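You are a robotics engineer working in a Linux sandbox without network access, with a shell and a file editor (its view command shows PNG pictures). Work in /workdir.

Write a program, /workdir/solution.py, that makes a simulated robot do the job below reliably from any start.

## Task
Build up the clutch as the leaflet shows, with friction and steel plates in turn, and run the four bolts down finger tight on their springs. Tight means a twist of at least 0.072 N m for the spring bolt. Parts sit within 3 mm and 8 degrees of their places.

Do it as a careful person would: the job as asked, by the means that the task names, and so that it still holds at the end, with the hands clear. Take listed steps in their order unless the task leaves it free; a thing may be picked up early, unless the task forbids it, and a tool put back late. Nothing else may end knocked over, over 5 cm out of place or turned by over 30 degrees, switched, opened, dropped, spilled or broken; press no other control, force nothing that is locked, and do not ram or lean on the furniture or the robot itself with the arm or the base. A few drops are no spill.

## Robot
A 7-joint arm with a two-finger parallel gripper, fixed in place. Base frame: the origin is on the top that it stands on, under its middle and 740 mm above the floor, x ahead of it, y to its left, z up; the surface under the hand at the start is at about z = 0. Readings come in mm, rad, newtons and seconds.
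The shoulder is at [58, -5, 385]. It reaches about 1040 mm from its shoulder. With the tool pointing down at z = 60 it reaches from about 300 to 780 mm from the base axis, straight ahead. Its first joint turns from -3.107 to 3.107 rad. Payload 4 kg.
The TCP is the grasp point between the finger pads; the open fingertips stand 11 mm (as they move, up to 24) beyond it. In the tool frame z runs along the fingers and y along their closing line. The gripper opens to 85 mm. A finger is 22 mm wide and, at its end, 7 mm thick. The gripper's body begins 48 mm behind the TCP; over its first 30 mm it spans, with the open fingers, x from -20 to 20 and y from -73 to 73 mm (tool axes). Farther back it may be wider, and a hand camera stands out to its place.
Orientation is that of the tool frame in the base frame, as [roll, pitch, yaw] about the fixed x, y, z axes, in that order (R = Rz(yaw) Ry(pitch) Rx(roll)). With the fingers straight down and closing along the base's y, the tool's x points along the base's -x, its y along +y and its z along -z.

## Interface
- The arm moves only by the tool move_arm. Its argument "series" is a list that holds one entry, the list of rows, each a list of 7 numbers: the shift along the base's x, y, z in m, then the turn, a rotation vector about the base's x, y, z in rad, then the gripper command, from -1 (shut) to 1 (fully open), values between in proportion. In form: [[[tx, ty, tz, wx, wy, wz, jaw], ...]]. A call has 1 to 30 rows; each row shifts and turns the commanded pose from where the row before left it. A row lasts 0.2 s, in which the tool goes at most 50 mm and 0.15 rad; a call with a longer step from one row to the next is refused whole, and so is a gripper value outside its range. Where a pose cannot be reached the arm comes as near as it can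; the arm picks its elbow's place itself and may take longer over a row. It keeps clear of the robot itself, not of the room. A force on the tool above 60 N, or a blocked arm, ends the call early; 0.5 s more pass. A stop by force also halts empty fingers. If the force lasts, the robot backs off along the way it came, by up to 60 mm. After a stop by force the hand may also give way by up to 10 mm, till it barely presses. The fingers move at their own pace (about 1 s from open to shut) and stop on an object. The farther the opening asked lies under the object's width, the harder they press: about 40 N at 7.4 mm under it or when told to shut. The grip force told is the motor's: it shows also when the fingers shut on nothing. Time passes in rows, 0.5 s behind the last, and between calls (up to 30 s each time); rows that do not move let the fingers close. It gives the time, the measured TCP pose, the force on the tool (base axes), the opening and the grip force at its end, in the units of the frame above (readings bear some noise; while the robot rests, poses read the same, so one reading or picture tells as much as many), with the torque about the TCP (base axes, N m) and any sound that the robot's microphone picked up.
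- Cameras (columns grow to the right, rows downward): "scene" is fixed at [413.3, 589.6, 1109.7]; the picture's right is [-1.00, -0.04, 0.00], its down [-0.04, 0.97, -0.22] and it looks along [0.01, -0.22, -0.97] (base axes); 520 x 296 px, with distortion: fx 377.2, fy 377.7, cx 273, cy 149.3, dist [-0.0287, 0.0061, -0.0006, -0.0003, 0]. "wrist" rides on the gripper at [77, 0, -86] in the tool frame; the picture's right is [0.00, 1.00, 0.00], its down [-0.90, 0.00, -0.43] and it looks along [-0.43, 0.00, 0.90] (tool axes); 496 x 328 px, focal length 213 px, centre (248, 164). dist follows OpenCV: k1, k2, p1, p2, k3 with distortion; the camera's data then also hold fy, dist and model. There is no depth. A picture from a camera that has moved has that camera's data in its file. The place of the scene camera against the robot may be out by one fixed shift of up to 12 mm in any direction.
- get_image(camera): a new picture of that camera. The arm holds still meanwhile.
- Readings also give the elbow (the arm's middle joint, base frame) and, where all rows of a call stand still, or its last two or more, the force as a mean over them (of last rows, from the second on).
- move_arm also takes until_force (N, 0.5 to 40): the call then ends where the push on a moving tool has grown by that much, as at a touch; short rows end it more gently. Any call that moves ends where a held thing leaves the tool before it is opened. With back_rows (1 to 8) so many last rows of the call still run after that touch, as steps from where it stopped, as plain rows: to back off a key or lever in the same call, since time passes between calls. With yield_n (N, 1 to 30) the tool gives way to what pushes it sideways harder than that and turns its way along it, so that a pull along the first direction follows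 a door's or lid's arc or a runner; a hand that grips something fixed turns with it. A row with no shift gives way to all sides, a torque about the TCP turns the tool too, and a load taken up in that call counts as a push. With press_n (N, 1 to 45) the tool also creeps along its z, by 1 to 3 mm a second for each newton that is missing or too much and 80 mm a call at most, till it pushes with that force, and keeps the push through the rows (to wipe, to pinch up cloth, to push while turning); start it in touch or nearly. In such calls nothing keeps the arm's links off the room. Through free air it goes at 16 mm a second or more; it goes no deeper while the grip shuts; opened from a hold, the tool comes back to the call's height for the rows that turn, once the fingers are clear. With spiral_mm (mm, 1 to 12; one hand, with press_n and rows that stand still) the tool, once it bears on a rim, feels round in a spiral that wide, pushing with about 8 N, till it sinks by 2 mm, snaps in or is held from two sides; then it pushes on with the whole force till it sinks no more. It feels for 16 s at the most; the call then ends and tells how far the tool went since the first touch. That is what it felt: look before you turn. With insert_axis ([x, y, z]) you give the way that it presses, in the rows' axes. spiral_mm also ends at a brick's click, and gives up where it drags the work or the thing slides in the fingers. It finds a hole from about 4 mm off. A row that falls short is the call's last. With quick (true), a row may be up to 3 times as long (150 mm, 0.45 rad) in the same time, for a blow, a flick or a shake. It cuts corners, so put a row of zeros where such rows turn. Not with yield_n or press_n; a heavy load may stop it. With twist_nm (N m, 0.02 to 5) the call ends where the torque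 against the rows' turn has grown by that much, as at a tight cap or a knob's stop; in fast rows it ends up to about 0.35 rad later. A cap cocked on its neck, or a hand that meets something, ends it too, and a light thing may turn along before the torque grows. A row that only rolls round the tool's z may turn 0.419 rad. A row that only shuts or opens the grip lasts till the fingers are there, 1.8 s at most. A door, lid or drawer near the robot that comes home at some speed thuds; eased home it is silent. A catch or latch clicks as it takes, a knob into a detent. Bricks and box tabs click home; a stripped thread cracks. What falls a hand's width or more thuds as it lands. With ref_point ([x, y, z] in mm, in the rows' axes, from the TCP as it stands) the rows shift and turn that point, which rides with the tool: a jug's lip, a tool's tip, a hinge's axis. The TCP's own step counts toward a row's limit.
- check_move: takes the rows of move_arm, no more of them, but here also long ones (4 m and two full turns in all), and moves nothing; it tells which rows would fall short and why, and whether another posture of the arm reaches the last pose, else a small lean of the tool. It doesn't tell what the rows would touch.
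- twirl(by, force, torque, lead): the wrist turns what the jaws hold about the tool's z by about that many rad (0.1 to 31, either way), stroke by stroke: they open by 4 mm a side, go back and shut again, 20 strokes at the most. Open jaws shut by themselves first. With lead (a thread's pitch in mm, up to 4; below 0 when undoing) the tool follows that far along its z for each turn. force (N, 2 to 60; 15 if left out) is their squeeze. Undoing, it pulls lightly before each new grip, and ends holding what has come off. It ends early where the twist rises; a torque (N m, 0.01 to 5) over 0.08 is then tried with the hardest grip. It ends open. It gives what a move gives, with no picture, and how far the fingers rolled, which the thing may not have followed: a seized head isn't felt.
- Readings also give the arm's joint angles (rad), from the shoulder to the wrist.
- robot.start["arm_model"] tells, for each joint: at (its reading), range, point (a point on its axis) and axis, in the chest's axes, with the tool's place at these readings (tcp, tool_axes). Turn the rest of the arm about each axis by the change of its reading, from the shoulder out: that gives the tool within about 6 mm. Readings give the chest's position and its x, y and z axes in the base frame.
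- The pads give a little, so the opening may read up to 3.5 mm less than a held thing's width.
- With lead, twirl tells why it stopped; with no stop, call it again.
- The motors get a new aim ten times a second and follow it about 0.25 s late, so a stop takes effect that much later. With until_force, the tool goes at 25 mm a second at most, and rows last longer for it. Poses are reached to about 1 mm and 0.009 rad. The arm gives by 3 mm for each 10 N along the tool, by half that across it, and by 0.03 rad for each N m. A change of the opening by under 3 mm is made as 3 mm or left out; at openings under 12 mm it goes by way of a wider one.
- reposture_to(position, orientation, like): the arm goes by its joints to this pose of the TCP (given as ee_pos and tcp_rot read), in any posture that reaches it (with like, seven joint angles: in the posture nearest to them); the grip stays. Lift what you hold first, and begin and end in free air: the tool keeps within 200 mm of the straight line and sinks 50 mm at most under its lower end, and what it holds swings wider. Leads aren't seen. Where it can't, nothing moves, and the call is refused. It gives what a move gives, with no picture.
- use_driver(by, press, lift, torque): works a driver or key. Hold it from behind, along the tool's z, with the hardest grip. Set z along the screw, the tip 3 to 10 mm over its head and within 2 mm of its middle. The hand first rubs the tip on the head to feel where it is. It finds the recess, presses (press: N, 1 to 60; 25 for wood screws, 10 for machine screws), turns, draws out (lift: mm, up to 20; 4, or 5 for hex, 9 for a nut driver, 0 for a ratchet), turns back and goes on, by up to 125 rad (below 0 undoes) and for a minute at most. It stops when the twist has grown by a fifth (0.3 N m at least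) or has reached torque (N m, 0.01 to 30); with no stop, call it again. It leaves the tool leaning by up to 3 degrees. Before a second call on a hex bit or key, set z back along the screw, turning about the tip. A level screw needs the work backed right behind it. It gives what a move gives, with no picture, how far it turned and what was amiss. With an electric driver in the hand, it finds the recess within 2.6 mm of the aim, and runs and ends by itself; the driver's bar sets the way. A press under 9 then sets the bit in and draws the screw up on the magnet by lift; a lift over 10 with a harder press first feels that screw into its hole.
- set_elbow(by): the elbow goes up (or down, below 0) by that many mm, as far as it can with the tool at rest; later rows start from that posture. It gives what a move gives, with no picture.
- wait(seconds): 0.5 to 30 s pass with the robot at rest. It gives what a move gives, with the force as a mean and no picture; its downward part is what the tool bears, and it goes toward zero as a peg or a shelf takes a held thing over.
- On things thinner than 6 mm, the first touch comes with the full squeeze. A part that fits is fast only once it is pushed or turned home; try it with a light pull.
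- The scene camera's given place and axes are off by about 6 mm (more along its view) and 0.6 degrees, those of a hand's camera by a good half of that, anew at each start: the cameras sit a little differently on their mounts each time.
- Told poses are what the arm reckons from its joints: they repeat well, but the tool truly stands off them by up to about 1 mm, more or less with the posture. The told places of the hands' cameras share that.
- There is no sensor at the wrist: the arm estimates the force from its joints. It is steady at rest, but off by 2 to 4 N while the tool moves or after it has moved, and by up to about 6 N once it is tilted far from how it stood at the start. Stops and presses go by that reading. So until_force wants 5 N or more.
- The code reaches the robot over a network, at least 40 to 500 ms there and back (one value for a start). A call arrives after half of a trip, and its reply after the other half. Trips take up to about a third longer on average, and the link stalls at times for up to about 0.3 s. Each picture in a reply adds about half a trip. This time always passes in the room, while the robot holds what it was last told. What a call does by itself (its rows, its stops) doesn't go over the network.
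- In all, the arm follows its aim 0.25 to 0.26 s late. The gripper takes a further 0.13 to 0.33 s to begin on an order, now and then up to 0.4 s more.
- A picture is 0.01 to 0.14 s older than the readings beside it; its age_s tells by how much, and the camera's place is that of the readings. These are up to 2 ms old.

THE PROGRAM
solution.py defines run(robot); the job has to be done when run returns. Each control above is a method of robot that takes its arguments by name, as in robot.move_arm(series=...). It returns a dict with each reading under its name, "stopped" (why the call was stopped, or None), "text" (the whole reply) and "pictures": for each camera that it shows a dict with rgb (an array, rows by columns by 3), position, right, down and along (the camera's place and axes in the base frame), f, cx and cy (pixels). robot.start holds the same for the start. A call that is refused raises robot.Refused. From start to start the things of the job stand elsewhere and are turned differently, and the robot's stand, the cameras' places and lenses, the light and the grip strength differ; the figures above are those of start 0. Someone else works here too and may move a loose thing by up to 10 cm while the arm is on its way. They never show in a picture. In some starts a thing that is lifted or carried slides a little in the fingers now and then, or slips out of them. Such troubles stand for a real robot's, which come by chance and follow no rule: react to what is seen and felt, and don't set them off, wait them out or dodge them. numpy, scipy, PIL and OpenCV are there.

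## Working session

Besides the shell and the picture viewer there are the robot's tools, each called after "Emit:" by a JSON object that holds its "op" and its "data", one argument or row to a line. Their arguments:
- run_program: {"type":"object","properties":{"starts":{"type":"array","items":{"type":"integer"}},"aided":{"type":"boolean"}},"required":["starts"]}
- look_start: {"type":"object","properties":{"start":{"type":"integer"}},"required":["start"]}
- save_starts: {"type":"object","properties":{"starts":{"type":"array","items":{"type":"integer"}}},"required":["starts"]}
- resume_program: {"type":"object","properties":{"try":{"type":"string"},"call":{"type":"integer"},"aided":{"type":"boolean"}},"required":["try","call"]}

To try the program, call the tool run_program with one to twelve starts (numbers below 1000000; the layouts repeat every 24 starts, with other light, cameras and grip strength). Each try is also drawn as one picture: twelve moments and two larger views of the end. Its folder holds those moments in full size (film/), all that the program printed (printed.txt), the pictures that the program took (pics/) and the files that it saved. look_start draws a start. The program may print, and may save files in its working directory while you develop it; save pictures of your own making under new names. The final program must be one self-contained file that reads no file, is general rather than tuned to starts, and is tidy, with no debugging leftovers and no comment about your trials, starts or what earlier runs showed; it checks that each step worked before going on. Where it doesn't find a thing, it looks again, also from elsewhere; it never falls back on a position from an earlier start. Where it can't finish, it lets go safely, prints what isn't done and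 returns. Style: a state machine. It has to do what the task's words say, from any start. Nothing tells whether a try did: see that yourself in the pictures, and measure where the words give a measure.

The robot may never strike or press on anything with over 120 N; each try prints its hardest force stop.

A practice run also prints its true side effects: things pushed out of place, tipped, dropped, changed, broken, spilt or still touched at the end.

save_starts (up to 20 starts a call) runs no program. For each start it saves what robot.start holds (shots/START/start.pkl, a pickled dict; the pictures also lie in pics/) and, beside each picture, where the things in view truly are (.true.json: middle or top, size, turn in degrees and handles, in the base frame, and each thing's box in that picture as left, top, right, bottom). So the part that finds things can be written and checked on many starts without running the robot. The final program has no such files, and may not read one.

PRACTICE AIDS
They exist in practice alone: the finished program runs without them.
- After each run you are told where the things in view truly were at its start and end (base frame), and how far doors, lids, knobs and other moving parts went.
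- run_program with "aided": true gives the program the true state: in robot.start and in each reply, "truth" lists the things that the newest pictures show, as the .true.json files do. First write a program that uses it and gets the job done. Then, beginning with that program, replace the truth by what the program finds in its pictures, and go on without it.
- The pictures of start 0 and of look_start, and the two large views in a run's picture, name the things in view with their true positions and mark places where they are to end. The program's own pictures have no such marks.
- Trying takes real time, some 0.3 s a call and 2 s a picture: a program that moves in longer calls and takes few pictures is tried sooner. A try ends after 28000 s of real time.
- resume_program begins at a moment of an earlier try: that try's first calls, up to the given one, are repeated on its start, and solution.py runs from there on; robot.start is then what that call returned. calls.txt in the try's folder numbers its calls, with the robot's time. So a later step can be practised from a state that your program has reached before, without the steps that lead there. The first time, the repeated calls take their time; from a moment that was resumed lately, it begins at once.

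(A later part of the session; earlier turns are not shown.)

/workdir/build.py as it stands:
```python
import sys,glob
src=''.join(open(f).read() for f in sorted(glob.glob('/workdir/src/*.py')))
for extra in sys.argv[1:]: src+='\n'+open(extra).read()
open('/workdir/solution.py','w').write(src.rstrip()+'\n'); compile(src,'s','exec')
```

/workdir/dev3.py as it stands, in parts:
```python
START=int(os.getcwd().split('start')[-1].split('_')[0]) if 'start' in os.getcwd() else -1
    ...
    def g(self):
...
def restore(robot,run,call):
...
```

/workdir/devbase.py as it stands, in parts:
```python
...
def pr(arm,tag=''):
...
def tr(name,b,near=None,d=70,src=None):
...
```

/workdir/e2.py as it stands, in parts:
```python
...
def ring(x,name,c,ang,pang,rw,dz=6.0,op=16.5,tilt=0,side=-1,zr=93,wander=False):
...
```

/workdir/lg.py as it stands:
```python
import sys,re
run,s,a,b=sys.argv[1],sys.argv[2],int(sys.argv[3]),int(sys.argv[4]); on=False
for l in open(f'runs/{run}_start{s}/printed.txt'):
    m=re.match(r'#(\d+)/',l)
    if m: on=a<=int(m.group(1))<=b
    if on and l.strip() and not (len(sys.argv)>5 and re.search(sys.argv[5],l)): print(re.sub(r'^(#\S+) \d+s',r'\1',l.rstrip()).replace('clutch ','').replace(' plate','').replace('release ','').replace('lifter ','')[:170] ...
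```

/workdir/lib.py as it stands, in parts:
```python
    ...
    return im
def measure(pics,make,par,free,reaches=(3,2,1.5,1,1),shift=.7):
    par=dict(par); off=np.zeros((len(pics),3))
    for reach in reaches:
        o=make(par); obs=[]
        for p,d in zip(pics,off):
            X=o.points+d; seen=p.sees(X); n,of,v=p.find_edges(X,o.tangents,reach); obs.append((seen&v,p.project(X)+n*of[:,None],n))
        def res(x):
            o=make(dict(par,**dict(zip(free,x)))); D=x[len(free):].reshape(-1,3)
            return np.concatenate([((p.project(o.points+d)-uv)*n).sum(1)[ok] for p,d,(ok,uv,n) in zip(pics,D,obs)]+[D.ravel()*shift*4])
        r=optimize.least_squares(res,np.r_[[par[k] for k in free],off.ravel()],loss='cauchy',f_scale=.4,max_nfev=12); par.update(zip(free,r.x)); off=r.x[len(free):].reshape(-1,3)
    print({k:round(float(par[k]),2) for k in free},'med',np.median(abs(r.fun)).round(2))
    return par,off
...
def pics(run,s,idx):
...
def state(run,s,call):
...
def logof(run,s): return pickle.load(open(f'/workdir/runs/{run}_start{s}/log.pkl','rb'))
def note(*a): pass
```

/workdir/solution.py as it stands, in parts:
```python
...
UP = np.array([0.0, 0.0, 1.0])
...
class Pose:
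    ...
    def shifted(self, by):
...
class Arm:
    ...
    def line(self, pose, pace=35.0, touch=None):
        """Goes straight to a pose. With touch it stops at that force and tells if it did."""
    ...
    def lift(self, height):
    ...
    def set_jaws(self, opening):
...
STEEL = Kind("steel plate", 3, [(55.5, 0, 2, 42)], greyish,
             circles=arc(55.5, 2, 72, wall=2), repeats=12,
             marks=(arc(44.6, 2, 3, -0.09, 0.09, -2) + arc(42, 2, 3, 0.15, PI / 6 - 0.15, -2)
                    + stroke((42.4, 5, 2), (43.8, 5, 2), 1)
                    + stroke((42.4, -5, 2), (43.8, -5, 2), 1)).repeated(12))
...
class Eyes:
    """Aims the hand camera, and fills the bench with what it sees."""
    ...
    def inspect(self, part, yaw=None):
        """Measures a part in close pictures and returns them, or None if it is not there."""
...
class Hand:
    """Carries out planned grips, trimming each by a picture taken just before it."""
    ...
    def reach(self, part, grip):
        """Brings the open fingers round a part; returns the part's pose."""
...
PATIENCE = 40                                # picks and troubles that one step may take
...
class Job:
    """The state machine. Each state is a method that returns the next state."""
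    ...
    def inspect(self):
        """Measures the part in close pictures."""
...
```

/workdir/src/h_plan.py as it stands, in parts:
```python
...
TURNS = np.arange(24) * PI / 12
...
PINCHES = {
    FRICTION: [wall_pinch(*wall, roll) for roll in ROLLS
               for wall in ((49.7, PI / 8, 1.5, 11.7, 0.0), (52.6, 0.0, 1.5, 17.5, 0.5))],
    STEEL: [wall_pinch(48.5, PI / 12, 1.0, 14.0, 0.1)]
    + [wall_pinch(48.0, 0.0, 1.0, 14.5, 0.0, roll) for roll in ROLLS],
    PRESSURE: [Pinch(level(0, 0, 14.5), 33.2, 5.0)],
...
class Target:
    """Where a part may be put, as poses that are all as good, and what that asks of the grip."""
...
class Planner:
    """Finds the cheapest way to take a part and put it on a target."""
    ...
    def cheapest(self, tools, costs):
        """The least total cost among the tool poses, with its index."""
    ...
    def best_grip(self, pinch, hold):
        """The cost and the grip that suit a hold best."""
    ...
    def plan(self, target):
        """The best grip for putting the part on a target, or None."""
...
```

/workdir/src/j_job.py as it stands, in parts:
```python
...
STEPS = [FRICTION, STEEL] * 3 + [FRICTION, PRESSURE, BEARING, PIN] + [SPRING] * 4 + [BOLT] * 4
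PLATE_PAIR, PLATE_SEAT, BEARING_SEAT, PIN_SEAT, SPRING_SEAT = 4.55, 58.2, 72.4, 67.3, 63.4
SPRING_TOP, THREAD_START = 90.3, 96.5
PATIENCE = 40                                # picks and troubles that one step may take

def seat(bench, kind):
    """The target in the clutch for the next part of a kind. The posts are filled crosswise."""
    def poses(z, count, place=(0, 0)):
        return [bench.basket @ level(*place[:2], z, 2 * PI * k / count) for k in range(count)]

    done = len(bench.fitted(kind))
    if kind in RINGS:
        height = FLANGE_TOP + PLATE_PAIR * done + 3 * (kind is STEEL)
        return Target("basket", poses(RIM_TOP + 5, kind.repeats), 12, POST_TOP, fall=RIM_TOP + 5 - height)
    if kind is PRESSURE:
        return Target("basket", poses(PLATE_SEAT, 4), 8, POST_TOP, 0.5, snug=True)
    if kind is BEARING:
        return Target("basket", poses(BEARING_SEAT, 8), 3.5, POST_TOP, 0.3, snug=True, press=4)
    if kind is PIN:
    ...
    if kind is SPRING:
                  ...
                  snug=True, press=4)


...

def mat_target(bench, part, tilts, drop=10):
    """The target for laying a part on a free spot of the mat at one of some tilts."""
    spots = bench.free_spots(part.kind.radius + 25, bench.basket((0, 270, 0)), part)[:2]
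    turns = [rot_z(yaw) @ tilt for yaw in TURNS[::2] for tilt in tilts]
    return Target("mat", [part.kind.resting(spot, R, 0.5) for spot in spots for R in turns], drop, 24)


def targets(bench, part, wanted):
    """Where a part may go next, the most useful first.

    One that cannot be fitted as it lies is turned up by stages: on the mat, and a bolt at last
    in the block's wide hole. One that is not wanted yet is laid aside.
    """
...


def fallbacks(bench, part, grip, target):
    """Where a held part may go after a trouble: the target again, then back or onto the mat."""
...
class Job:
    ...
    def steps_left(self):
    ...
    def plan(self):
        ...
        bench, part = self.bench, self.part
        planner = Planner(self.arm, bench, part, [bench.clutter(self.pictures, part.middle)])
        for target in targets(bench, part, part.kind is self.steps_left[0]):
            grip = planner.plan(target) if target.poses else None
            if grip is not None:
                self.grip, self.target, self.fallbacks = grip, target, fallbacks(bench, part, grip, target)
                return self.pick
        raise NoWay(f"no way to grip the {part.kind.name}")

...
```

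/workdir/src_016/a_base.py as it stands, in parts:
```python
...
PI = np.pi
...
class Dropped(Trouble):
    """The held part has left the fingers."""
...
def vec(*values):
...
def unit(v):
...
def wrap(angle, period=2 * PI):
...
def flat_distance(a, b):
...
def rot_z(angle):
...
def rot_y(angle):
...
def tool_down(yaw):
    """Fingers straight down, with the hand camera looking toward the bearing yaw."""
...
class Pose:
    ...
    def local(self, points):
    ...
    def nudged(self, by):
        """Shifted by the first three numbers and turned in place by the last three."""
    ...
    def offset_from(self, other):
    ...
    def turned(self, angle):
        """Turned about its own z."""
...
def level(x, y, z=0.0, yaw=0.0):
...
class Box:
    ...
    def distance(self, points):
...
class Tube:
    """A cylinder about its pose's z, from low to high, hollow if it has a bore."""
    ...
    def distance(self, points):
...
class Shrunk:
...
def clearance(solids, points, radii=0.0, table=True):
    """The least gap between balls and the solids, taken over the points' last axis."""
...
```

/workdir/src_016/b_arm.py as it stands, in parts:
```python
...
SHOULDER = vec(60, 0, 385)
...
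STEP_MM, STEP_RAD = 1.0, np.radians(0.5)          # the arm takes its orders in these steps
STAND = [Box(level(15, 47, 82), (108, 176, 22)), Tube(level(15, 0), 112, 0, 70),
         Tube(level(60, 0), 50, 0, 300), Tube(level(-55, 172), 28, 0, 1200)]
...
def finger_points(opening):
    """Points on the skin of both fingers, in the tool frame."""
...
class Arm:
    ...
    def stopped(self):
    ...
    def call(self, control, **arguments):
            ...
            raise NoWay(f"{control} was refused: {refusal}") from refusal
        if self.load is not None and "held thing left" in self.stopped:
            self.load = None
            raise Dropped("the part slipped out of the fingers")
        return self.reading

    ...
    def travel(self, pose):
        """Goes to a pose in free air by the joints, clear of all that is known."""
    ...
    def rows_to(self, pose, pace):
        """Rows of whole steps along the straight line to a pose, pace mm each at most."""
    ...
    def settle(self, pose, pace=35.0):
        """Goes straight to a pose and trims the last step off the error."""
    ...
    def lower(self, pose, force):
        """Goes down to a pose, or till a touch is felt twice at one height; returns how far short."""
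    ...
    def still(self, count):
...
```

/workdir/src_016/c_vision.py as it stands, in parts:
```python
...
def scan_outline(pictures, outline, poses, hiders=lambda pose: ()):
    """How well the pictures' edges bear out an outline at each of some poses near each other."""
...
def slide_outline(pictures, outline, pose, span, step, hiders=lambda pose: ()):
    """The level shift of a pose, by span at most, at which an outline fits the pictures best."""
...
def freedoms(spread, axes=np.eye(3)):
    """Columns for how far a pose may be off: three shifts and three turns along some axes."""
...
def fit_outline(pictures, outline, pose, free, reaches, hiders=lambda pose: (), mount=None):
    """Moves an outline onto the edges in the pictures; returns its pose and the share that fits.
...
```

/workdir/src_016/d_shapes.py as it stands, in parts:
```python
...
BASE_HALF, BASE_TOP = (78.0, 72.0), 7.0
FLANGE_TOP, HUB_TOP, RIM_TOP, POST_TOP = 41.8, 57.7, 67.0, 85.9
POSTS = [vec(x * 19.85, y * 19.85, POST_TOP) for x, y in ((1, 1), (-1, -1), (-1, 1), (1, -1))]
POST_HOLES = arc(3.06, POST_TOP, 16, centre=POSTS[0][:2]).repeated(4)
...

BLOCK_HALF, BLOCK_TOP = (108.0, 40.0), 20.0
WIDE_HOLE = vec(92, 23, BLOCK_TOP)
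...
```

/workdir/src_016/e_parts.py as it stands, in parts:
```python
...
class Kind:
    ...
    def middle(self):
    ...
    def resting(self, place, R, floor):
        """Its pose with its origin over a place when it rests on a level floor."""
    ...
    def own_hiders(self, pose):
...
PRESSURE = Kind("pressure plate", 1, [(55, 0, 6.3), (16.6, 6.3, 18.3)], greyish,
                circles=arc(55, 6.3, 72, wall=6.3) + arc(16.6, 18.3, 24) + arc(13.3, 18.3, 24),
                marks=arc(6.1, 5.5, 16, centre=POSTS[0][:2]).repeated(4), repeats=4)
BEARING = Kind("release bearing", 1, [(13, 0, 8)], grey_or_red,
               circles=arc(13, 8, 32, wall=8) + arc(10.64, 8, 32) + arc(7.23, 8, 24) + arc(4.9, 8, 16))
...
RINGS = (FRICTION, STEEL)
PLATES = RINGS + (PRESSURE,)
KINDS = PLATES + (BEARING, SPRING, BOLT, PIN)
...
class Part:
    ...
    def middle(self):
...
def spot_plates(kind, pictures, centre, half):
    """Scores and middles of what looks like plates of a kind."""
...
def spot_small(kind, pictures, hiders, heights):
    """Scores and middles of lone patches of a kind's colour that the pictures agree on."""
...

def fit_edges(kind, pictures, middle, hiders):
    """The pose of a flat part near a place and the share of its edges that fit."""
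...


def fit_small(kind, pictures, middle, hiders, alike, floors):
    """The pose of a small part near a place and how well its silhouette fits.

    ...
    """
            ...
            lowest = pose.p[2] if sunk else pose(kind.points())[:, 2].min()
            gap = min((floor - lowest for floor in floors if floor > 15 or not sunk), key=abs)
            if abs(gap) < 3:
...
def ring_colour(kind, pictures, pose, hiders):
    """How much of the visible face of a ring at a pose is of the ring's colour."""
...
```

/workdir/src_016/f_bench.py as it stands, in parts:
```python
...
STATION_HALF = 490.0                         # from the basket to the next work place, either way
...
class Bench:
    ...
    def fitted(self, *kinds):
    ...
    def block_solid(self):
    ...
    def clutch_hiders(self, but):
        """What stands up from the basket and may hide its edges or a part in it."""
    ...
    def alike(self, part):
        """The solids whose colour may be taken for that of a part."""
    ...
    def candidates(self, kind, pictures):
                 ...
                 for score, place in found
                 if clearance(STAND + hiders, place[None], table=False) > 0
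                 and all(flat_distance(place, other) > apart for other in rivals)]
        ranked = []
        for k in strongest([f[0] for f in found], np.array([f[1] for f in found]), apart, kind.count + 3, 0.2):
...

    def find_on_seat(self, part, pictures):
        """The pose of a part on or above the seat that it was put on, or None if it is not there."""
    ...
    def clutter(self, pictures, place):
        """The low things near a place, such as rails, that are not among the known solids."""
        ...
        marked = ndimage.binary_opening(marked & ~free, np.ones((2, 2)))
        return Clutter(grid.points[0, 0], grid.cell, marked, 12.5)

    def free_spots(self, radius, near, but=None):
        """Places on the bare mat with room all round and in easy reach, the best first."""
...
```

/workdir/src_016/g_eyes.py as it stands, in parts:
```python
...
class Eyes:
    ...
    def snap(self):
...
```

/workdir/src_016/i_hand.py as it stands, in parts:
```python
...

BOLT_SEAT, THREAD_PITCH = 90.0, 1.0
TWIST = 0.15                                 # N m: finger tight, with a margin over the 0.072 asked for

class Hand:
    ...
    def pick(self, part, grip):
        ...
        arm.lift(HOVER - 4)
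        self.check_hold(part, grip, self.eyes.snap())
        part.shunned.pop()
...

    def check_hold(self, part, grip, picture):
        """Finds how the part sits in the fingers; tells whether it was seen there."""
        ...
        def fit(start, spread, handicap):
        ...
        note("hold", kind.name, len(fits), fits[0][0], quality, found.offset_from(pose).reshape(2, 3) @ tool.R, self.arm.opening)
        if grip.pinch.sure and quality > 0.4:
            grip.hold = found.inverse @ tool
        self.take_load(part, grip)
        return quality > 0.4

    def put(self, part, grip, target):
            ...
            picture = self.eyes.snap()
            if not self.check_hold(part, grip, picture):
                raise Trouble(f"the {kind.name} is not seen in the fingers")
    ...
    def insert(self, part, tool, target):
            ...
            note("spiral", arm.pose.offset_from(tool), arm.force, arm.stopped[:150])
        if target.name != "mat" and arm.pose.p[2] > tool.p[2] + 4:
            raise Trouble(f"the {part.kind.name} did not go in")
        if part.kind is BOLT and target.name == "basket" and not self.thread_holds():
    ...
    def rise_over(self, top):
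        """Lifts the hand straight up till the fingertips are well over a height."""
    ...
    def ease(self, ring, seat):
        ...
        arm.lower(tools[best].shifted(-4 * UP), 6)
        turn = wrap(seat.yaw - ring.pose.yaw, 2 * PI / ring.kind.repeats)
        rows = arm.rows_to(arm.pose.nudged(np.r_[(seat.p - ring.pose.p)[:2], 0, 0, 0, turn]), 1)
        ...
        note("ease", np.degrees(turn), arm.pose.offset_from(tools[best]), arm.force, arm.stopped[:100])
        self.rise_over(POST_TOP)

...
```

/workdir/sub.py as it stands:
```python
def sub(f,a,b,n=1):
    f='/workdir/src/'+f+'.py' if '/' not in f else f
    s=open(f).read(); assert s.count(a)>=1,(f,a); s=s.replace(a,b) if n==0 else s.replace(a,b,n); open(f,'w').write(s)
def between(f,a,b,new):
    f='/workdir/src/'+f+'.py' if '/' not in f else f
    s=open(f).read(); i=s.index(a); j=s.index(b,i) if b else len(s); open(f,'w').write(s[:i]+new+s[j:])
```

```bash
cd /workdir && cat > p2.py <<'E'
from sub import *
# mat targets: lying parts point sideways
between('j_job','def mat_target','def targets','''def mat_target(bench, part, tilts, drop=10):
    """The target for laying a part on a free spot of the mat at one of some tilts.

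    A lying part is to point sideways from the arm, where the hand can lean to take it again.
    """
    spots = bench.free_spots(part.kind.radius + 25, bench.basket((0, 270, 0)), part)[:2]
    turns = [rot_z(yaw) @ tilt for yaw in TURNS[::2] for tilt in tilts]
    return Target("mat", [part.kind.resting(spot, R, 0.5) for spot in spots for R in turns
                          if abs(R[:2, 2] @ unit((spot - SHOULDER)[:2])) < 0.55], drop, 24)


''')
sub('j_job','POST_TOP, 0.3, snug=True, press=4)','POST_TOP, 0.3, snug=True, press=2)')
# stop reason
sub('b_arm','''        if self.load is not None and "held thing left" in self.stopped:
            self.load = None
            raise Dropped("the part slipped out of the fingers")
''','''        if "held thing left" in self.stopped:
            self.reading = {**self.reading, "stopped": None}
            if self.load is not None:
                self.load = None
                raise Dropped("the part slipped out of the fingers")
''')
# edges with floors
between('e_parts','def fit_edges','def fit_small','''def fit_edges(kind, pictures, middle, hiders, floors=()):
    """The pose of a flat part near a place and the share of its edges that fit.

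    Lying level on one of the floors, given by their heights, counts as the likelier pose.
    """
    height, fits = middle[2] - kind.middle[2], []
    starts = [(height + rise, 1) for rise in (0, -5, 5)] + [(z, 0) for z in floors if abs(z - height) < 10]
    for z, loose in starts:
        lean = 0.12 * loose * (kind is not BEARING)
        pose = slide_outline(pictures, kind.circles, level(*middle[:2], z), 9, 1.5, lambda _: hiders)
        pose, _ = fit_outline(pictures, kind.circles, pose, freedoms((6, 6, 6 * loose, lean, lean, 0)),
                              (7, 5, 4, 3, 2) if lean else (2,), lambda _: hiders)
        if kind.marks is not None:
            poses = [pose.turned(turn) for turn in np.arange(0, 2 * PI / kind.repeats, 0.015)]
            pose = poses[scan_outline(pictures, kind.marks, poses, lambda _: hiders).argmax()]
        free = freedoms((4, 4, 4 * loose, lean, lean, 0.06 * (kind is not BEARING)))
        pose, share = fit_outline(pictures, kind.outline, pose, free, (2.5, 2, 1.5, 1.5),
                                  lambda at: hiders + kind.own_hiders(at))
        fits.append((share - 0.1 * loose, pose, share))
    return max(fits, key=lambda fit: fit[0])[1:]


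''')
between('f_bench','    def measure','    def find_on_seat','''    def floors(self, kind, place):
        """The heights of the level tops at a place on which a part may lie."""
        tops = [(Box(self.basket, (*BASE_HALF, 1)), BASE_TOP + 1), (self.block_solid(), BLOCK_TOP)]
        tops += [(Tube(self.basket, 50, 0, 1), PLATE_SEAT + 5.5)] * len(self.fitted(PRESSURE))
        return [0] + [RAIL_TOP] * (kind in PLATES) + [
            top for solid, top in tops if solid.distance(place * [1, 1, 0]) < 8]

    def measure(self, part, pictures):
        """Fits a part to close pictures of its place; tells whether it is there."""
        kind, place = part.kind, part.middle
        hiders = self.hiders(place, part)
        if kind in PLATES:
            found = [(score, at) for score, at in spot_plates(kind, pictures, place, 120) if score > 0.2]
        else:
            found = spot_small(kind, pictures, hiders, np.arange(2, max(45, place[2] + 25), 3))
        found = [(score - flat_distance(at, place) / 150, at) for score, at in found
                 if flat_distance(at, place) < 25]
        spot = max(found, key=lambda item: item[0])[1] if found else place
        if kind.circles is None:
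            pose, quality = fit_small(kind, pictures, spot, hiders, self.alike(part), self.floors(kind, spot))
        else:
            pose, quality = fit_edges(kind, pictures, spot, hiders, self.floors(kind, spot))
            if quality < 0.6 and found:
                pose, quality = max((pose, quality), fit_edges(kind, pictures, place, hiders, self.floors(kind, place)),
                                    key=lambda fit: fit[1])
            if kind in RINGS and flat_distance(pose.p, self.basket.p) < 30:
                quality = min(quality, ring_colour(kind, pictures, pose, self.clutch_hiders(part)))
        note("measure", kind.name, len(pictures), quality, self.basket.local(pose(kind.middle)), np.degrees(pose.tilt))
        if quality > 0.52:
            part.pose, part.measured = pose, True
        return quality > 0.52

''')
sub('e_parts','gap = min((floor - lowest for floor in floors if floor > 15 or not sunk), key=abs)','gap = min((floor - lowest for floor in floors if floor > 15 or not sunk), key=abs, default=99)')
sub('j_job','''PLATE_PAIR, PLATE_SEAT, BEARING_SEAT, PIN_SEAT, SPRING_SEAT = 4.55, 58.2, 72.4, 67.3, 63.4
SPRING_TOP, THREAD_START = 90.3, 96.5
''','')
sub('i_hand','BOLT_SEAT, THREAD_PITCH = 90.0, 1.0\n','THREAD_PITCH = 1.0\n')
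sub('d_shapes','POSTS = [','''PLATE_PAIR, PLATE_SEAT, BEARING_SEAT, PIN_SEAT = 4.55, 58.2, 72.4, 67.3
SPRING_SEAT, SPRING_TOP, THREAD_START, BOLT_SEAT = 63.4, 90.3, 96.5, 90.0
POSTS = [''')
sub('d_shapes','BLOCK_HALF, BLOCK_TOP = (108.0, 40.0), 20.0','BLOCK_HALF, BLOCK_TOP, RAIL_TOP = (108.0, 40.0), 20.0, 12.0')
sub('f_bench','marked, 12.5)','marked, RAIL_TOP + 0.5)')
sub('f_bench','''                 if clearance(STAND + hiders, place[None], table=False) > 0
''','''                 if clearance(STAND + hiders, place[None], table=False) > 0
                 and abs(self.basket.local(place)[0]) < STATION_HALF + 100
''')
# hand
sub('i_hand','self.check_hold(part, grip, self.eyes.snap())','self.check_hold(part, grip, self.eyes.snap(), 0.62)')
sub('i_hand','def check_hold(self, part, grip, picture):','def check_hold(self, part, grip, picture, least):')
sub('i_hand','if grip.pinch.sure and quality > 0.4:','if grip.pinch.sure and quality > least:')
sub('i_hand','        return quality > 0.4\n','        return quality > least\n')
sub('i_hand','self.check_hold(part, grip, picture):','self.check_hold(part, grip, picture, 0.4):')
sub('i_hand','''        if target.name != "mat" and arm.pose.p[2] > tool.p[2] + 4:
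''','''        if target.name != "mat" and (arm.pose.p[2] > tool.p[2] + 4 or flat_distance(arm.pose.p, tool.p) > 5.5):
''')
between('i_hand','        turn = wrap(seat.yaw - ring.pose.yaw','        self.rise_over(POST_TOP)','''        sunk, period = min(arm.pose.p[2], tools[best].p[2]) - 2.5, 2 * PI / ring.kind.repeats
        turn = wrap(seat.yaw - ring.pose.yaw, period)
        strokes = [arm.rows_to(arm.pose.nudged(np.r_[(seat.p - ring.pose.p)[:2], 0, 0, 0, turn]), 1)]
        strokes += [[[0, 0, 0, 0, 0, side * 3 * STEP_RAD, 1.0]] * 4 for side in [1] + [-1] * int(period / 0.1 + 1)]
        for rows in strokes:
            arm.call("move_arm", series=[rows + arm.still(1)], press_n=5)
            note("ease", np.degrees(turn), arm.pose.offset_from(tools[best]), arm.force, arm.stopped[:100])
            if arm.pose.p[2] < sunk or arm.stopped:
                break
''')
sub('j_job','''        planner = Planner(self.arm, bench, part, [bench.clutter(self.pictures, part.middle)])
        for target in targets(bench, part, part.kind is self.steps_left[0]):
            grip = planner.plan(target) if target.poses else None
            if grip is not None:
                self.grip, self.target, self.fallbacks = grip, target, fallbacks(bench, part, grip, target)
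                return self.pick
''','''        clutter = bench.clutter(self.pictures, part.middle)
        for margin in (0, 4):
            planner = Planner(self.arm, bench, part, [Shrunk(clutter, margin)])
            for target in targets(bench, part, part.kind is self.steps_left[0]):
                grip = planner.plan(target) if target.poses else None
                if grip is not None:
                    self.grip, self.target, self.fallbacks = grip, target, fallbacks(bench, part, grip, target)
                    return self.pick
''')
E
python p2.py && cat > cks.py <<'E'
import sys,pickle
run,s=sys.argv[1],sys.argv[2]; d=f'runs/{run}_start{s}'
C=pickle.load(open(d+'/ck.pkl','rb')); T=[(int(l.split()[0]),float(l.split()[1])) for l in open(d+'/calls.txt') if l.split()[0].isdigit()]
lo,hi=(int(sys.argv[3]),int(sys.argv[4])) if len(sys.argv)>3 else (0,1e9)
print(s,[(k,max(n for n,t in T if t<=c['time']+0.051),sum(p[4] for p in c['parts'])) for k,c in C.items() if lo<=k<=hi][:25])
E
python cks.py 016 1 150 190; python cks.py 016 4 150 190; python cks.py 016 19 150 190; python cks.py 016 20 540 600; python cks.py 016 16 190 215; python cks.py 016 12 140 200; python cks.py 016 7 250 330; python cks.py 016 10 250 340; head -3 runs/016_start1/calls.txt
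cat > t20.py <<'E'
exec(open('lib.py').read())
import re
# re-measure every first inspection of run 016 against the truth
for s in (0,1,7,8,11,19,20):
    L=logof('016',s); out=[]
    for l in open(f'runs/016_start{s}/printed.txt'):
        m=re.match(r'#(\d+)/(\d+) \S+ ===== (\d+) (.*) \[(.*)\] tilt \d+ 2',l)
        if not m or len(out)>10: continue
        kind=[k for k in KINDS if k.name==m.group(4)][0]
        if kind.circles is None: continue
        B=state('016',s,int(m.group(1))); P=pics('016',s,[int(m.group(2))-1,int(m.group(2))]); c=B.basket(vec(*map(float,m.group(5).split())))
        if not B.loose(kind): continue
        part=min(B.loose(kind),key=lambda p:flat_distance(p.middle,c)); ok=B.measure(part,P)
        T=[t for t in P[-1].log['truth'] if kind.name.split()[-1] in t['name'] and flat_distance(t['centre'],c)<12 and kind.name[:4] in t['name']]
        if T: out.append('%s%s %s t%.1f'%(kind.name[:1],'' if ok else '!',(part.middle-T[0]['centre']).round(1),np.degrees(part.pose.tilt)))
    print(s,' '.join(out))
E
python t20.py
```

```text
1 [(178, 176, np.int64(4)), (187, 185, np.int64(4))]
4 [(170, 168, np.int64(4)), (174, 172, np.int64(4)), (184, 182, np.int64(4)), (188, 186, np.int64(4))]
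19 [(163, 162, np.int64(4)), (172, 171, np.int64(4)), (182, 181, np.int64(4)), (189, 188, np.int64(4))]
20 [(555, 553, np.int64(15)), (599, 595, np.int64(15)), (600, 596, np.int64(15))]
16 [(204, 204, np.int64(5))]
12 [(150, 149, np.int64(3))]
7 [(253, 251, np.int64(6)), (282, 280, np.int64(7)), (310, 308, np.int64(8))]
10 [(268, 267, np.int64(8)), (296, 295, np.int64(9)), (318, 318, np.int64(9)), (338, 338, np.int64(9))]
1 0.3 s get_image
2 3.0 s reposture_to
3 3.6 s get_image
0 p [-0.3  0.4 -0.9] t9.3 f [-0.2 -0.3 -0.5] t0.0 s [-0.2  0.3  0. ] t0.0 f [-0.2 -0.4 -0.5] t0.0 s [-0.3 -0.1  0. ] t0.0 f [-0.1 -0.6 -0.5] t0.0 s [-0.1  0.8  0. ] t0.0 f [-0.2 -0.3 -0.5] t0.0 p [0.5 0.8 0.2] t0.0 r [-0.1 -0.   0. ] t0.0
1 p [-0.8  0.8 -0.9] t0.0 s [-0.   0.7  0.9] t0.5 f [ 0.  -0.3 -0.5] t0.0 s [-0.2  1.   0. ] t0.0 f [-0.1  0.3 -0.5] t0.0 f [-0.5  0.7 -0.5] t0.0 f [-0.2  0.3 -0.5] t0.0 f [-0.3  0.9 -0.5] t0.0 f [-0.7  1.3 -0.5] t0.0 f [-0.7  1.  -0.5] t0.0 f [-0.5  0.8 -0.5] t0.0
7 p [-0.4  0.8 -1.9] t0.0 f [-0.7  0.1 -0.5] t0.0 f [-0.8  0.7 -0.5] t0.0 s [-0.1  2.2  0. ] t0.0 f [ 0.2  1.  -0.5] t0.0 s [-0.2  2.   0. ] t0.0 f [ 0.4  0.9 -0.5] t0.0 s [0.2 1.6 0. ] t0.0 f [0.3 1.4 0.1] t7.7 p [0.2 2.1 0.1] t0.0 r [0.1 1.  0. ] t0.0
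8 p [-1.4 -1.7 -0. ] t0.5 f [ 0.2 -0.7 -0.5] t0.0 s [-0.3 -2.1  0. ] t0.0 f [ 0.2 -1.1 -0.5] t0.0 s [-0.1 -1.4  0. ] t0.0 f [ 0.5 -0.3 -0.5] t0.0 s [-0.1 -2.   0. ] t0.0 f [ 0.5 -0.4 -0.5] t0.0 p [-0.4 -1.2  0.2] t0.0 r [ 0.2 -1.4  0.8] t0.0
11 p [ 0.  -1.  -0.5] t7.9 f [-0.8 -0.2 -0.5] t0.0 f [-1.  -0.2 -0.5] t0.0 s [ 0.1 -0.7  0. ] t0.0 f [-0.4  0.4 -0.5] t0.0 s [-0.6 -1.1  0. ] t0.0 s [-0.1 -0.6  0. ] t0.0 f [ 0.3  0.2 -0.5] t0.0 s [-0.4 -0.5  0. ] t0.0 f [-0.  -0.  -0.5] t0.0 p [ 0.1 -1.3  0.2] t0.0
19 p [-0.2  0.2 -1.9] t0.0 f [-0.  -0.2 -0.5] t0.0 s [ 0.6 -0.6  0. ] t0.0 f [ 0.   0.1 -0.5] t0.0 s [ 0.3 -0.6  0. ] t0.0 f [-0.1 -0.5 -0.5] t0.0 f [ 0.4 -0.8 -0.5] t0.0 f [ 0.2 -0.8 -0.5] t0.0 f [ 0.1 -1.  -0.5] t0.0 f [ 0.5 -0.9 -0.5] t0.0 f [ 0.3  0.  -0.5] t0.0
20 p [0.4 0.1 0.1] t0.0 f [-0.1  0.  -0.5] t0.0 s [0.2 0.2 0. ] t0.0 f [ 0.3  0.1 -0.5] t0.0 s [0.7 0.4 0. ] t0.0 f [ 0.3  0.1 -0.5] t0.0 s [0.3 0.3 0. ] t0.0 f [-0.1  0.3 -0.5] t0.0 p [ 0.1 -0.2  0.1] t0.0 r [0.4 0.2 0. ] t0.0
```

```bash
cd /workdir && cat > x2.py <<'E'
RESUME,STOP={1:(('016',178),7),4:(('016',170),7),19:(('016',163),7),20:(('016',555),16),16:(('016',204),6),12:(('016',150),7),10:(('016',296),99),7:(('016',310),10)}[START]
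_ch=Job.choose
def ch(self):
    if len(self.bench.fitted())>=STOP: return None
    return _ch(self)
Job.choose=ch; PATIENCE=12
if START==12:
    _put=Hand.put; DONE=set()
    def put(self,part,grip,target):
        n=len(self.bench.fitted())
        if target.name=='basket' and n<7 and n not in DONE:
            DONE.add(n); e=[(0,0,4),(0,0,8),(2.5,0,0),(0,0,15),(0,0,-20),(3,0,-9),(4,3,3)][n]; note('inject',e)
            target=replace(target,poses=[p.nudged(vec(e[0],e[1],0,0,0,np.radians(e[2]))) for p in target.poses])
        return _put(self,part,grip,target)
    Hand.put=put
if START==20:
    _look=Eyes.look
    def look(self,*a,**k):
        try: return _look(self,*a,**k)
        except NoWay:
            pickle.dump((self.arm.reading,a[:4]),open('noview.pkl','wb')); raise
    Eyes.look=look
if START==16:
    def body(robot):
        job=restore(robot,*RESUME); arm=ARM[0]=job.arm
        job.part=part=min(job.bench.loose(STEEL),key=lambda p:p.pose.p[2]); part.pose=level(*job.bench.basket((81,361,0))[:2])
        for press,under in ((10,3),(10,20),(20,3),(5,3),(20,20),(0,2),(35,3)):
            try:
                job.inspect(); part.shunned.clear(); job.plan(); g=job.grip; job.hand.reach(part,g); pr(arm,'reached')
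                ex=dict(press_n=press) if press else {}
                arm.call('move_arm',series=[arm.still(5)],**ex); pr(arm,'pressed')
                arm.jaw=max(-1,(g.pinch.width-under)/42.5-1); arm.call('move_arm',series=[arm.still(5)],**ex); pr(arm,'shut %d %d'%(press,under))
                arm.line(arm.pose.shifted(10*UP),3); pr(arm,'lift'); arm.lift(30); job.eyes.snap(); pr(arm,'lift'); tr('steel',job.bench.basket,part.middle,30)
                arm.set_jaws(0); pr(arm,'hard'); job.eyes.snap(); tr('steel',job.bench.basket,part.middle,30)
                arm.lift(-33); arm.set_jaws(25); arm.lift(40)
            except Trouble as e: print('Trouble',e); arm.lift(30)
if START==10: exec(open('/workdir/x1.py').read())
E
python build.py devbase.py dev3.py x2.py && python -c "import ast;ast.parse(open('solution.py').read())"
```

```text
(no output)
```

Emit:
{"op": "resume_program", "data": {
  "try": "016_start16",
  "call": 204,
  "aided": true
}}

```text
start 16: the program ran to its end; ended at 632 s after 153 calls; force stops 0; side effects: none; picture: runs/017_start16/film.png
truly, at the start (base frame, mm): friction plate middle [785.0, -245.0, 14.0], turned -167.0 degrees; steel plate middle [193.0, -206.0, 13.0], turned -170.0 degrees; friction plate middle [631.0, -219.0, 14.0], turned -167.0 degrees; friction plate middle [759.0, -398.0, 14.0], turned -167.0 degrees; steel plate middle [192.0, -362.0, 13.0], turned -126.0 degrees; friction plate middle [605.0, -373.0, 14.0], turned -167.0 degrees; clutch pressure plate middle [88.0, -443.0, 15.0], turned 33.0 degrees; release bearing middle [298.0, -197.0, 24.0], turned -180.0 degrees; lifter pin middle [504.0, -354.0, 12.0], turned -108.0 degrees; clutch spring middle [482.0, -197.0, 34.0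], turned -180.0 degrees; clutch spring middle [436.0, -197.0, 34.0], turned -180.0 degrees; clutch spring middle [390.0, -197.0, 34.0], turned -180.0 degrees; clutch spring middle [344.0, -197.0, 34.0], turned -180.0 degrees; spring bolt middle [423.0, -271.0, 7.0], turned -12.0 degrees; spring bolt middle [478.0, -337.0, 12.0], turned 35.0 degrees; spring bolt middle [418.0, -93.0, 10.0], turned 127.0 degrees
truly, at the end (base frame, mm): friction plate middle [785.0, -245.0, 14.0], turned -167.0 degrees; steel plate middle [390.0, -370.0, 50.0], turned 178.0 degrees; steel plate middle [473.0, -17.0, 1.0], turned -148.0 degrees; friction plate middle [390.0, -370.0, 53.0], turned 136.0 degrees; clutch pressure plate middle [88.0, -443.0, 15.0], turned 33.0 degrees; clutch spring middle [482.0, -197.0, 34.0], turned -180.0 degrees; clutch spring middle [436.0, -197.0, 34.0], turned -180.0 degrees; clutch spring middle [390.0, -197.0, 34.0], turned -180.0 degrees; spring bolt middle [423.0, -271.0, 7.0], turned -12.0 degrees; spring bolt middle [418.0, -93.0, 10.0], turned 127.0 degrees; spring block middle [390.0, -220.0, 14.0], turned -180.0 degrees; friction plate rest middle [695.0, -309.0, 6.0], turned 171.0 degrees; steel plate rest middle [119.0, -283.0, 6.0], turned 179.0 degrees
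```

Emit:
{"op": "resume_program", "data": {
  "try": "016_start19",
  "call": 162,
  "aided": true
}}

```text
start 19: the program ran to its end; ended at 493 s after 93 calls; force stops 0; side effects: none; picture: runs/018_start19/film.png
truly, at the start (base frame, mm): friction plate middle [801.0, 372.0, 14.0], turned -121.0 degrees; steel plate middle [325.0, 13.0, 13.0], turned -124.0 degrees; friction plate middle [676.0, 278.0, 14.0], turned -121.0 degrees; steel plate middle [221.0, -92.0, 13.0], turned -102.0 degrees; friction plate middle [895.0, 247.0, 14.0], turned -121.0 degrees; steel plate middle [436.0, -97.0, 13.0], turned -80.0 degrees; friction plate middle [770.0, 153.0, 14.0], turned -121.0 degrees; clutch pressure plate middle [329.0, -6.0, 23.0], turned -17.0 degrees; release bearing middle [385.0, 107.0, 24.0], turned -135.0 degrees; lifter pin middle [501.0, 99.0, 12.0], turned 98.0 degrees; clutch spring middle [516.0, 237.0, 34.0], turned -135.0 degrees; clutch spring middle [483.0, 204.0, 34.0], turned -135.0 degrees; clutch spring middle [450.0, 172.0, 34.0], turned -135.0 degrees; clutch spring middle [418.0, 139.0, 34.0], turned -135.0 degrees; spring bolt middle [471.0, 325.0, 10.0], turned -64.0 degrees; spring bolt middle [604.0, -83.0, 10.0], turned -47.0 degrees
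truly, at the end (base frame, mm): friction plate middle [573.0, 49.0, 57.0], turned -90.0 degrees; steel plate middle [573.0, 50.0, 55.0], turned -134.0 degrees; friction plate middle [573.0, 50.0, 43.0], turned -135.0 degrees; steel plate middle [573.0, 50.0, 50.0], turned -17.0 degrees; friction plate middle [573.0, 50.0, 52.0], turned 135.0 degrees; friction plate middle [573.0, 49.0, 48.0], turned -135.0 degrees; clutch pressure plate middle [352.0, 289.0, 9.0], turned 33.0 degrees; release bearing middle [385.0, 107.0, 24.0], turned -135.0 degrees; lifter pin middle [501.0, 99.0, 12.0], turned 98.0 degrees; clutch spring middle [516.0, 237.0, 34.0], turned -135.0 degrees; clutch spring middle [483.0, 204.0, 34.0], turned -135.0 degrees; clutch spring middle [450.0, 172.0, 34.0], turned -135.0 degrees; clutch spring middle [418.0, 139.0, 34.0], turned -135.0 degrees; spring bolt middle [471.0, 325.0, 10.0], turned -64.0 degrees; spring bolt middle [604.0, -83.0, 10.0], turned -47.0 degrees; spring bolt middle [338.0, 150.0, 10.0], turned -100.0 degrees
```

```bash
cd /workdir && python lg.py 018 19 0 9999 'drift|measure'; echo; python lg.py 017 16 0 9999 'drift|measure|hover|plan|====' | sed -E 's/\[[-0-9. ]*\] w/w/; s/M \[.*\]//' | sed -E 's/\[([0-9.-]+), ([0-9.-]+), ([0-9.-]+)\] \[[^]]*\]/z\3/' | cut -c1-100
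```

```text
#173/1 ===== 4 friction [367.6 -87.2 13.5] tilt 0 2
      T friction [368.1 -86.5 14.0] yaw -166 tilt 0
#173/1 plan basket 0.00 w 12.06 22.06 lean 17.88 [-0.0 0.0 18.2] t 1.37
#176/2 hover friction 0.75 [-0.1 0.6 0.8 | 0.2 0.0 0.1]
#180/2 grip 11.50 12.06 [0.2 -0.5 0.8 | 0.1 -0.2 -0.1]
#183/3 hold friction 1 0.80 0.80 [-0.9 0.6 -1.0 | 0.2 -0.2 2.0] 11.50
#187/4 hold friction 1 0.79 0.79 [-0.3 0.2 -0.2 | 0.5 -0.3 0.1] 11.50
#190/4 down False [0.3 0.4 -0.1 | -0.1 -0.2 0.3] [1.2 1.0 0.5]
#197/6 seat friction 0.58 0.79 [-0.2 0.3 1.0 | -0.0 -0.2 0.1]
#197/6 check friction True False ch
#203/9 search [('ste', [-201, 148, 13])]
#207/11 ===== 5 steel [-201.2 148.2 13.0] tilt 0 2
      T steel [-201.3 148.8 13.0] yaw -169 tilt 0
#207/11 plan basket 0.00 w 14.00 24.00 lean 15.00 [0.0 0.0 18.2] t 4.03
#210/12 hover steel 0.75 [0.3 -0.8 0.4 | -0.1 0.0 -0.1]
#213/12 grip 12.40 14.00 [-0.4 0.1 0.4 | 0.1 -0.1 0.1]
#216/13 hold steel 1 0.78 0.78 [-0.2 0.5 -1.1 | -0.0 -0.2 -0.0] 12.40
#220/14 hold steel 1 0.66 0.66 [0.1 -0.6 0.8 | 0.2 -0.0 0.3] 12.40
#222/14 down False [0.7 -0.2 0.1 | -0.1 -0.1 0.1] [0.8 -0.3 1.1]
#229/16 seat steel 0.74 1.00 [0.9 0.4 0.5 | 0.5 0.4 1.4]
#229/16 check steel True False ch
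#233/18 ===== 6 friction [389.1 67.3 13.5] tilt 0 2
      T friction [389.4 68.4 14.0] yaw -166 tilt 0
#233/18 plan basket 0.00 w 12.04 22.04 lean 10.94 [0.0 -0.0 16.7] t 1.00
#236/19 hover friction 0.68 [-0.3 1.0 0.3 | 0.2 0.1 0.1]
#241/19 grip 11.50 12.04 [0.2 0.0 0.2 | -0.2 -0.1 -0.2]
#244/20 hold friction 31 0.59 0.59 [1.2 -1.5 -1.1 | -0.3 2.4 0.2] 11.50
#247/21 hold friction 1 0.74 0.74 [1.4 -0.2 -1.0 | -0.1 0.1 0.9] 11.50
#249/21 down False [0.1 1.0 -0.9 | -0.1 0.0 0.2] [-0.6 -0.2 1.2]
#256/23 seat friction 0.66 0.81 [0.2 0.1 1.2 | 0.3 -0.2 -0.1]
#256/23 check friction True False ch
#256/23 end 7 cpu 12.88

      T steel [81.0 361.5 1.0] yaw -145 tilt 0
#217/2 reached z23.9 w 24.80 0.10 F [0.3, -1.6, 1.5]  stopped in row 1: the force on the tool change
#218/2 pressed z23.8 w 24.80 0.50 F [-1.9, -1.5, 10.3] }
#219/2 shut 10 3 z25.7 w 8.80 1.20 F [0.3, -1.5, 10.9] }
#220/2 lift z31.1 w 11.60 0.10 F [-0.6, -1.1, -0.3] 
#222/3 lift z61.3 w 11.60 0.00 F [-0.3, -1.4, -0.7] 
      T steel [81.0 361.5 1.0] yaw -145 tilt 0
#223/3 hard z61.0 w 0.00 35.10 F [-0.3, -1.3, -0.6] }
      T steel [81.0 361.5 1.0] yaw -145 tilt 0
      T steel [81.0 361.5 1.0] yaw -145 tilt 0
#239/7 reached z23.8 w 25.20 0.00 F [-0.8, -1.2, 0.5]  stopped in row 1: the force on the tool chang
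#240/7 pressed z23.7 w 25.20 0.20 F [-2.8, -0.9, 9.4] }
#241/7 shut 10 20 z25.4 w 0.00 32.90 F [-0.6, 0.1, 10.8] }
#242/7 lift z30.0 w 0.00 34.20 F [-0.3, -1.0, -0.2] 
#244/8 lift z60.1 w 0.00 34.90 F [-0.2, -0.9, -0.2] 
      T steel [80.0 361.5 1.0] yaw -146 tilt 0
#245/8 hard z59.7 w 0.00 34.90 F [-0.4, -1.0, -0.3] }
      T steel [80.0 361.5 1.0] yaw -146 tilt 0
      T steel [80.0 361.5 1.0] yaw -146 tilt 0
#260/12 reached z24.1 w 24.40 0.00 F [-1.1, -2.4, 0.3]  stopped in row 1: the force on the tool chan
#261/12 pressed z23.8 w 24.80 2.20 F [-6.2, -1.9, 20.2] }
#262/12 shut 20 3 z25.7 w 10.40 2.30 F [-2.3, -3.3, 19.9] }
#264/12 lift z35.7 w 12.70 0.10 F [-0.6, -2.0, 0.3] 
#266/13 lift z65.8 w 12.70 0.00 F [0.2, -1.0, -0.9] 
      T steel [81.0 360.5 1.0] yaw -146 tilt 0
#267/13 hard z66.2 w 0.00 34.80 F [0.1, -1.4, -0.8] }
      T steel [81.0 360.5 1.0] yaw -146 tilt 0
      T steel [81.0 360.5 1.0] yaw -146 tilt 0
#282/17 reached z24.1 w 24.40 0.10 F [-0.5, 0.1, 2.1]  stopped in row 1: the force on the tool chang
#283/17 pressed z24.0 w 24.40 0.00 F [-1.5, 0.1, 6.2] }
#284/17 shut 5 3 z25.7 w 11.60 0.10 F [-0.8, 0.4, 5.1] }
#285/17 lift z35.0 w 11.60 0.00 F [-1.4, -1.3, 0.1] 
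#287/18 lift z64.7 w 11.60 0.00 F [-1.7, -2.0, -0.7] 
      T steel [81.0 358.5 1.0] yaw -146 tilt 0
#288/18 hard z64.5 w 0.00 34.70 F [-1.5, -1.9, -0.5] }
      T steel [81.0 358.5 1.0] yaw -146 tilt 0
      T steel [81.0 358.5 1.0] yaw -146 tilt 0
#302/22 reached z23.9 w 24.80 0.10 F [-0.9, 0.0, 5.9] 
#303/22 pressed z23.8 w 25.20 1.40 F [-4.6, 0.1, 20.2] }
#304/22 shut 20 20 z25.2 w 0.00 33.10 F [-2.3, -1.0, 19.9] }
#306/22 lift z31.2 w 0.00 34.10 F [-0.6, -1.2, -1.7] 
#308/23 lift z61.6 w 0.00 34.50 F [-0.9, -0.1, 0.3] 
      T steel [82.0 357.5 1.0] yaw -147 tilt 0
#309/23 hard z61.2 w 0.00 34.60 F [-0.8, -0.1, 0.2] }
      T steel [82.0 357.5 1.0] yaw -147 tilt 0
      T steel [82.0 357.5 1.0] yaw -147 tilt 0
#324/27 reached z24.0 w 24.40 0.10 F [-0.5, -1.6, 7.0] 
#325/27 pressed z24.0 w 24.40 0.10 F [-0.5, -1.5, 7.0] }
#326/27 shut 0 2 z25.2 w 12.70 0.30 F [-0.6, -3.6, 10.2] }
#327/27 lift z30.2 w 12.30 0.10 F [0.1, -1.5, -0.9] 
#329/28 lift z60.8 w 12.30 0.00 F [-0.9, -1.5, -0.1] 
      T steel [82.0 356.5 1.0] yaw -148 tilt 0
#330/28 hard z60.5 w 0.00 34.80 F [-0.7, -1.7, 0.1] }
      T steel [82.0 356.5 1.0] yaw -148 tilt 0
      T steel [82.0 356.5 1.0] yaw -148 tilt 0
#346/32 reached z24.0 w 24.80 0.00 F [-1.8, -1.3, -0.2]  stopped in row 1: the force on the tool cha
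#347/32 pressed z23.8 w 23.10 5.90 F [-11.3, -1.3, 36.7] }
#348/32 shut 35 3 z25.3 w 9.60 4.40 F [-7.2, -5.0, 34.3] }
#350/32 lift z35.6 w 11.60 0.00 F [-1.6, -0.4, -2.2] 
#352/33 lift z65.6 w 11.60 0.00 F [-0.7, -0.8, -0.8] 
      T steel [83.0 353.5 1.0] yaw -148 tilt 0
#353/33 hard z65.4 w 0.00 34.20 F [-0.8, -1.1, -0.7] }
      T steel [83.0 353.5 1.0] yaw -148 tilt 0
```

```bash
cd /workdir && cat > x3.py <<'E'
RESUME=('016',204)
def p2(arm,t): note(t,'z %.1f w %.1f g %.1f'%(arm.pose.p[2],arm.opening,arm.reading['grasp_force']),arm.force,arm.stopped[:30])
def body(robot):
    job=restore(robot,*RESUME); arm=ARM[0]=job.arm; B=job.bench
    job.part=part=min(B.loose(STEEL),key=lambda p:p.pose.p[2]); part.pose=level(*B.basket((81,361,0))[:2])
    def after(back):
        arm.line(arm.pose.shifted(10*UP),3); p2(arm,'lift'); arm.lift(30); job.eyes.snap(); p2(arm,'lift'); tr('steel',B.basket,part.middle,30)
        arm.lift(-33); arm.set_jaws(back); arm.lift(40)
    for mode,lean,pi,ask in (('in',0,0,0),('lean',20,1,0),('lean',40,1,0),('lean',10,0,0),('lean',30,0,11),('in',0,1,0)):
        try:
            job.inspect(); part.shunned.clear(); pl=Planner(arm,B,part); note('---',mode,lean,pi,ask)
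            if mode=='lean':
                pinch=PINCHES[STEEL][pi]; a=np.radians(lean); R=pinch.frame.R@rot_y(a)@tool_down(0)
                hold=Pose(pinch.frame.p*[1,1,0]+R@(0,0,-24.2),R); low=hold(finger_points(20)); k=low[:,2].argmin()
                hold.p=hold.p-pinch.frame.R[:,0]*((low[k]-pinch.frame.p)@pinch.frame.R[:,0])*0.8+UP*(0.7-low[k,2])
                _,g=pl.best_grip(pinch,hold); job.hand.reach(part,g)
                arm.call('move_arm',series=[arm.still(5)],press_n=8,insert_axis=[0,0,-1]); p2(arm,'pressed')
                arm.jaw=ask/42.5-1; arm.call('move_arm',series=[arm.still(5)],press_n=8,insert_axis=[0,0,-1]); p2(arm,'shut'); after(25)
            else:
                tools=[Pose(part.pose.p+22*UP,part.pose.R@tool_down(k*PI/6+pi*PI/12)) for k in range(12)]; t=tools[pl.cheapest(tools,np.zeros(12))[1]]
                arm.set_jaws(60); arm.travel(t.shifted(30*UP)); arm.settle(t.shifted(4*UP)); arm.lower(t.shifted(-8*UP),6)
                for o in (60,64,68,72,76,80):
                    arm.jaw=o/42.5-1; arm.call('move_arm',series=[arm.still(6)],press_n=8); p2(arm,'open %d'%o)
                    if arm.opening<o-1.5: break
                after(55)
        except Trouble as e: print('Trouble',e); arm.lift(30)
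E
python build.py devbase.py dev3.py x3.py
```

```text
(no output)
```

Emit:
{"op": "resume_program", "data": {
  "try": "016_start16",
  "call": 204,
  "aided": true
}}

```text
start 16: the program ran to its end; ended at 559 s after 128 calls; force stops 0; side effects: none; picture: runs/019_start16/film.png
truly, at the start (base frame, mm): friction plate middle [785.0, -245.0, 14.0], turned -167.0 degrees; steel plate middle [193.0, -206.0, 13.0], turned -170.0 degrees; friction plate middle [631.0, -219.0, 14.0], turned -167.0 degrees; friction plate middle [759.0, -398.0, 14.0], turned -167.0 degrees; steel plate middle [192.0, -362.0, 13.0], turned -126.0 degrees; friction plate middle [605.0, -373.0, 14.0], turned -167.0 degrees; clutch pressure plate middle [88.0, -443.0, 15.0], turned 33.0 degrees; release bearing middle [298.0, -197.0, 24.0], turned -180.0 degrees; lifter pin middle [504.0, -354.0, 12.0], turned -108.0 degrees; clutch spring middle [482.0, -197.0, 34.0], turned -180.0 degrees; clutch spring middle [436.0, -197.0, 34.0], turned -180.0 degrees; clutch spring middle [390.0, -197.0, 34.0], turned -180.0 degrees; clutch spring middle [344.0, -197.0, 34.0], turned -180.0 degrees; spring bolt middle [423.0, -271.0, 7.0], turned -12.0 degrees; spring bolt middle [478.0, -337.0, 12.0], turned 35.0 degrees; spring bolt middle [418.0, -93.0, 10.0], turned 127.0 degrees
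truly, at the end (base frame, mm): friction plate middle [785.0, -245.0, 14.0], turned -167.0 degrees; steel plate middle [390.0, -370.0, 50.0], turned 178.0 degrees; steel plate middle [480.0, -15.0, 1.0], turned -148.0 degrees; friction plate middle [390.0, -370.0, 53.0], turned 136.0 degrees; clutch pressure plate middle [88.0, -443.0, 15.0], turned 33.0 degrees; release bearing middle [298.0, -197.0, 24.0], turned -180.0 degrees; spring bolt middle [418.0, -93.0, 10.0], turned 127.0 degrees; spring block middle [390.0, -220.0, 14.0], turned -180.0 degrees; friction plate rest middle [695.0, -309.0, 6.0], turned 171.0 degrees
```

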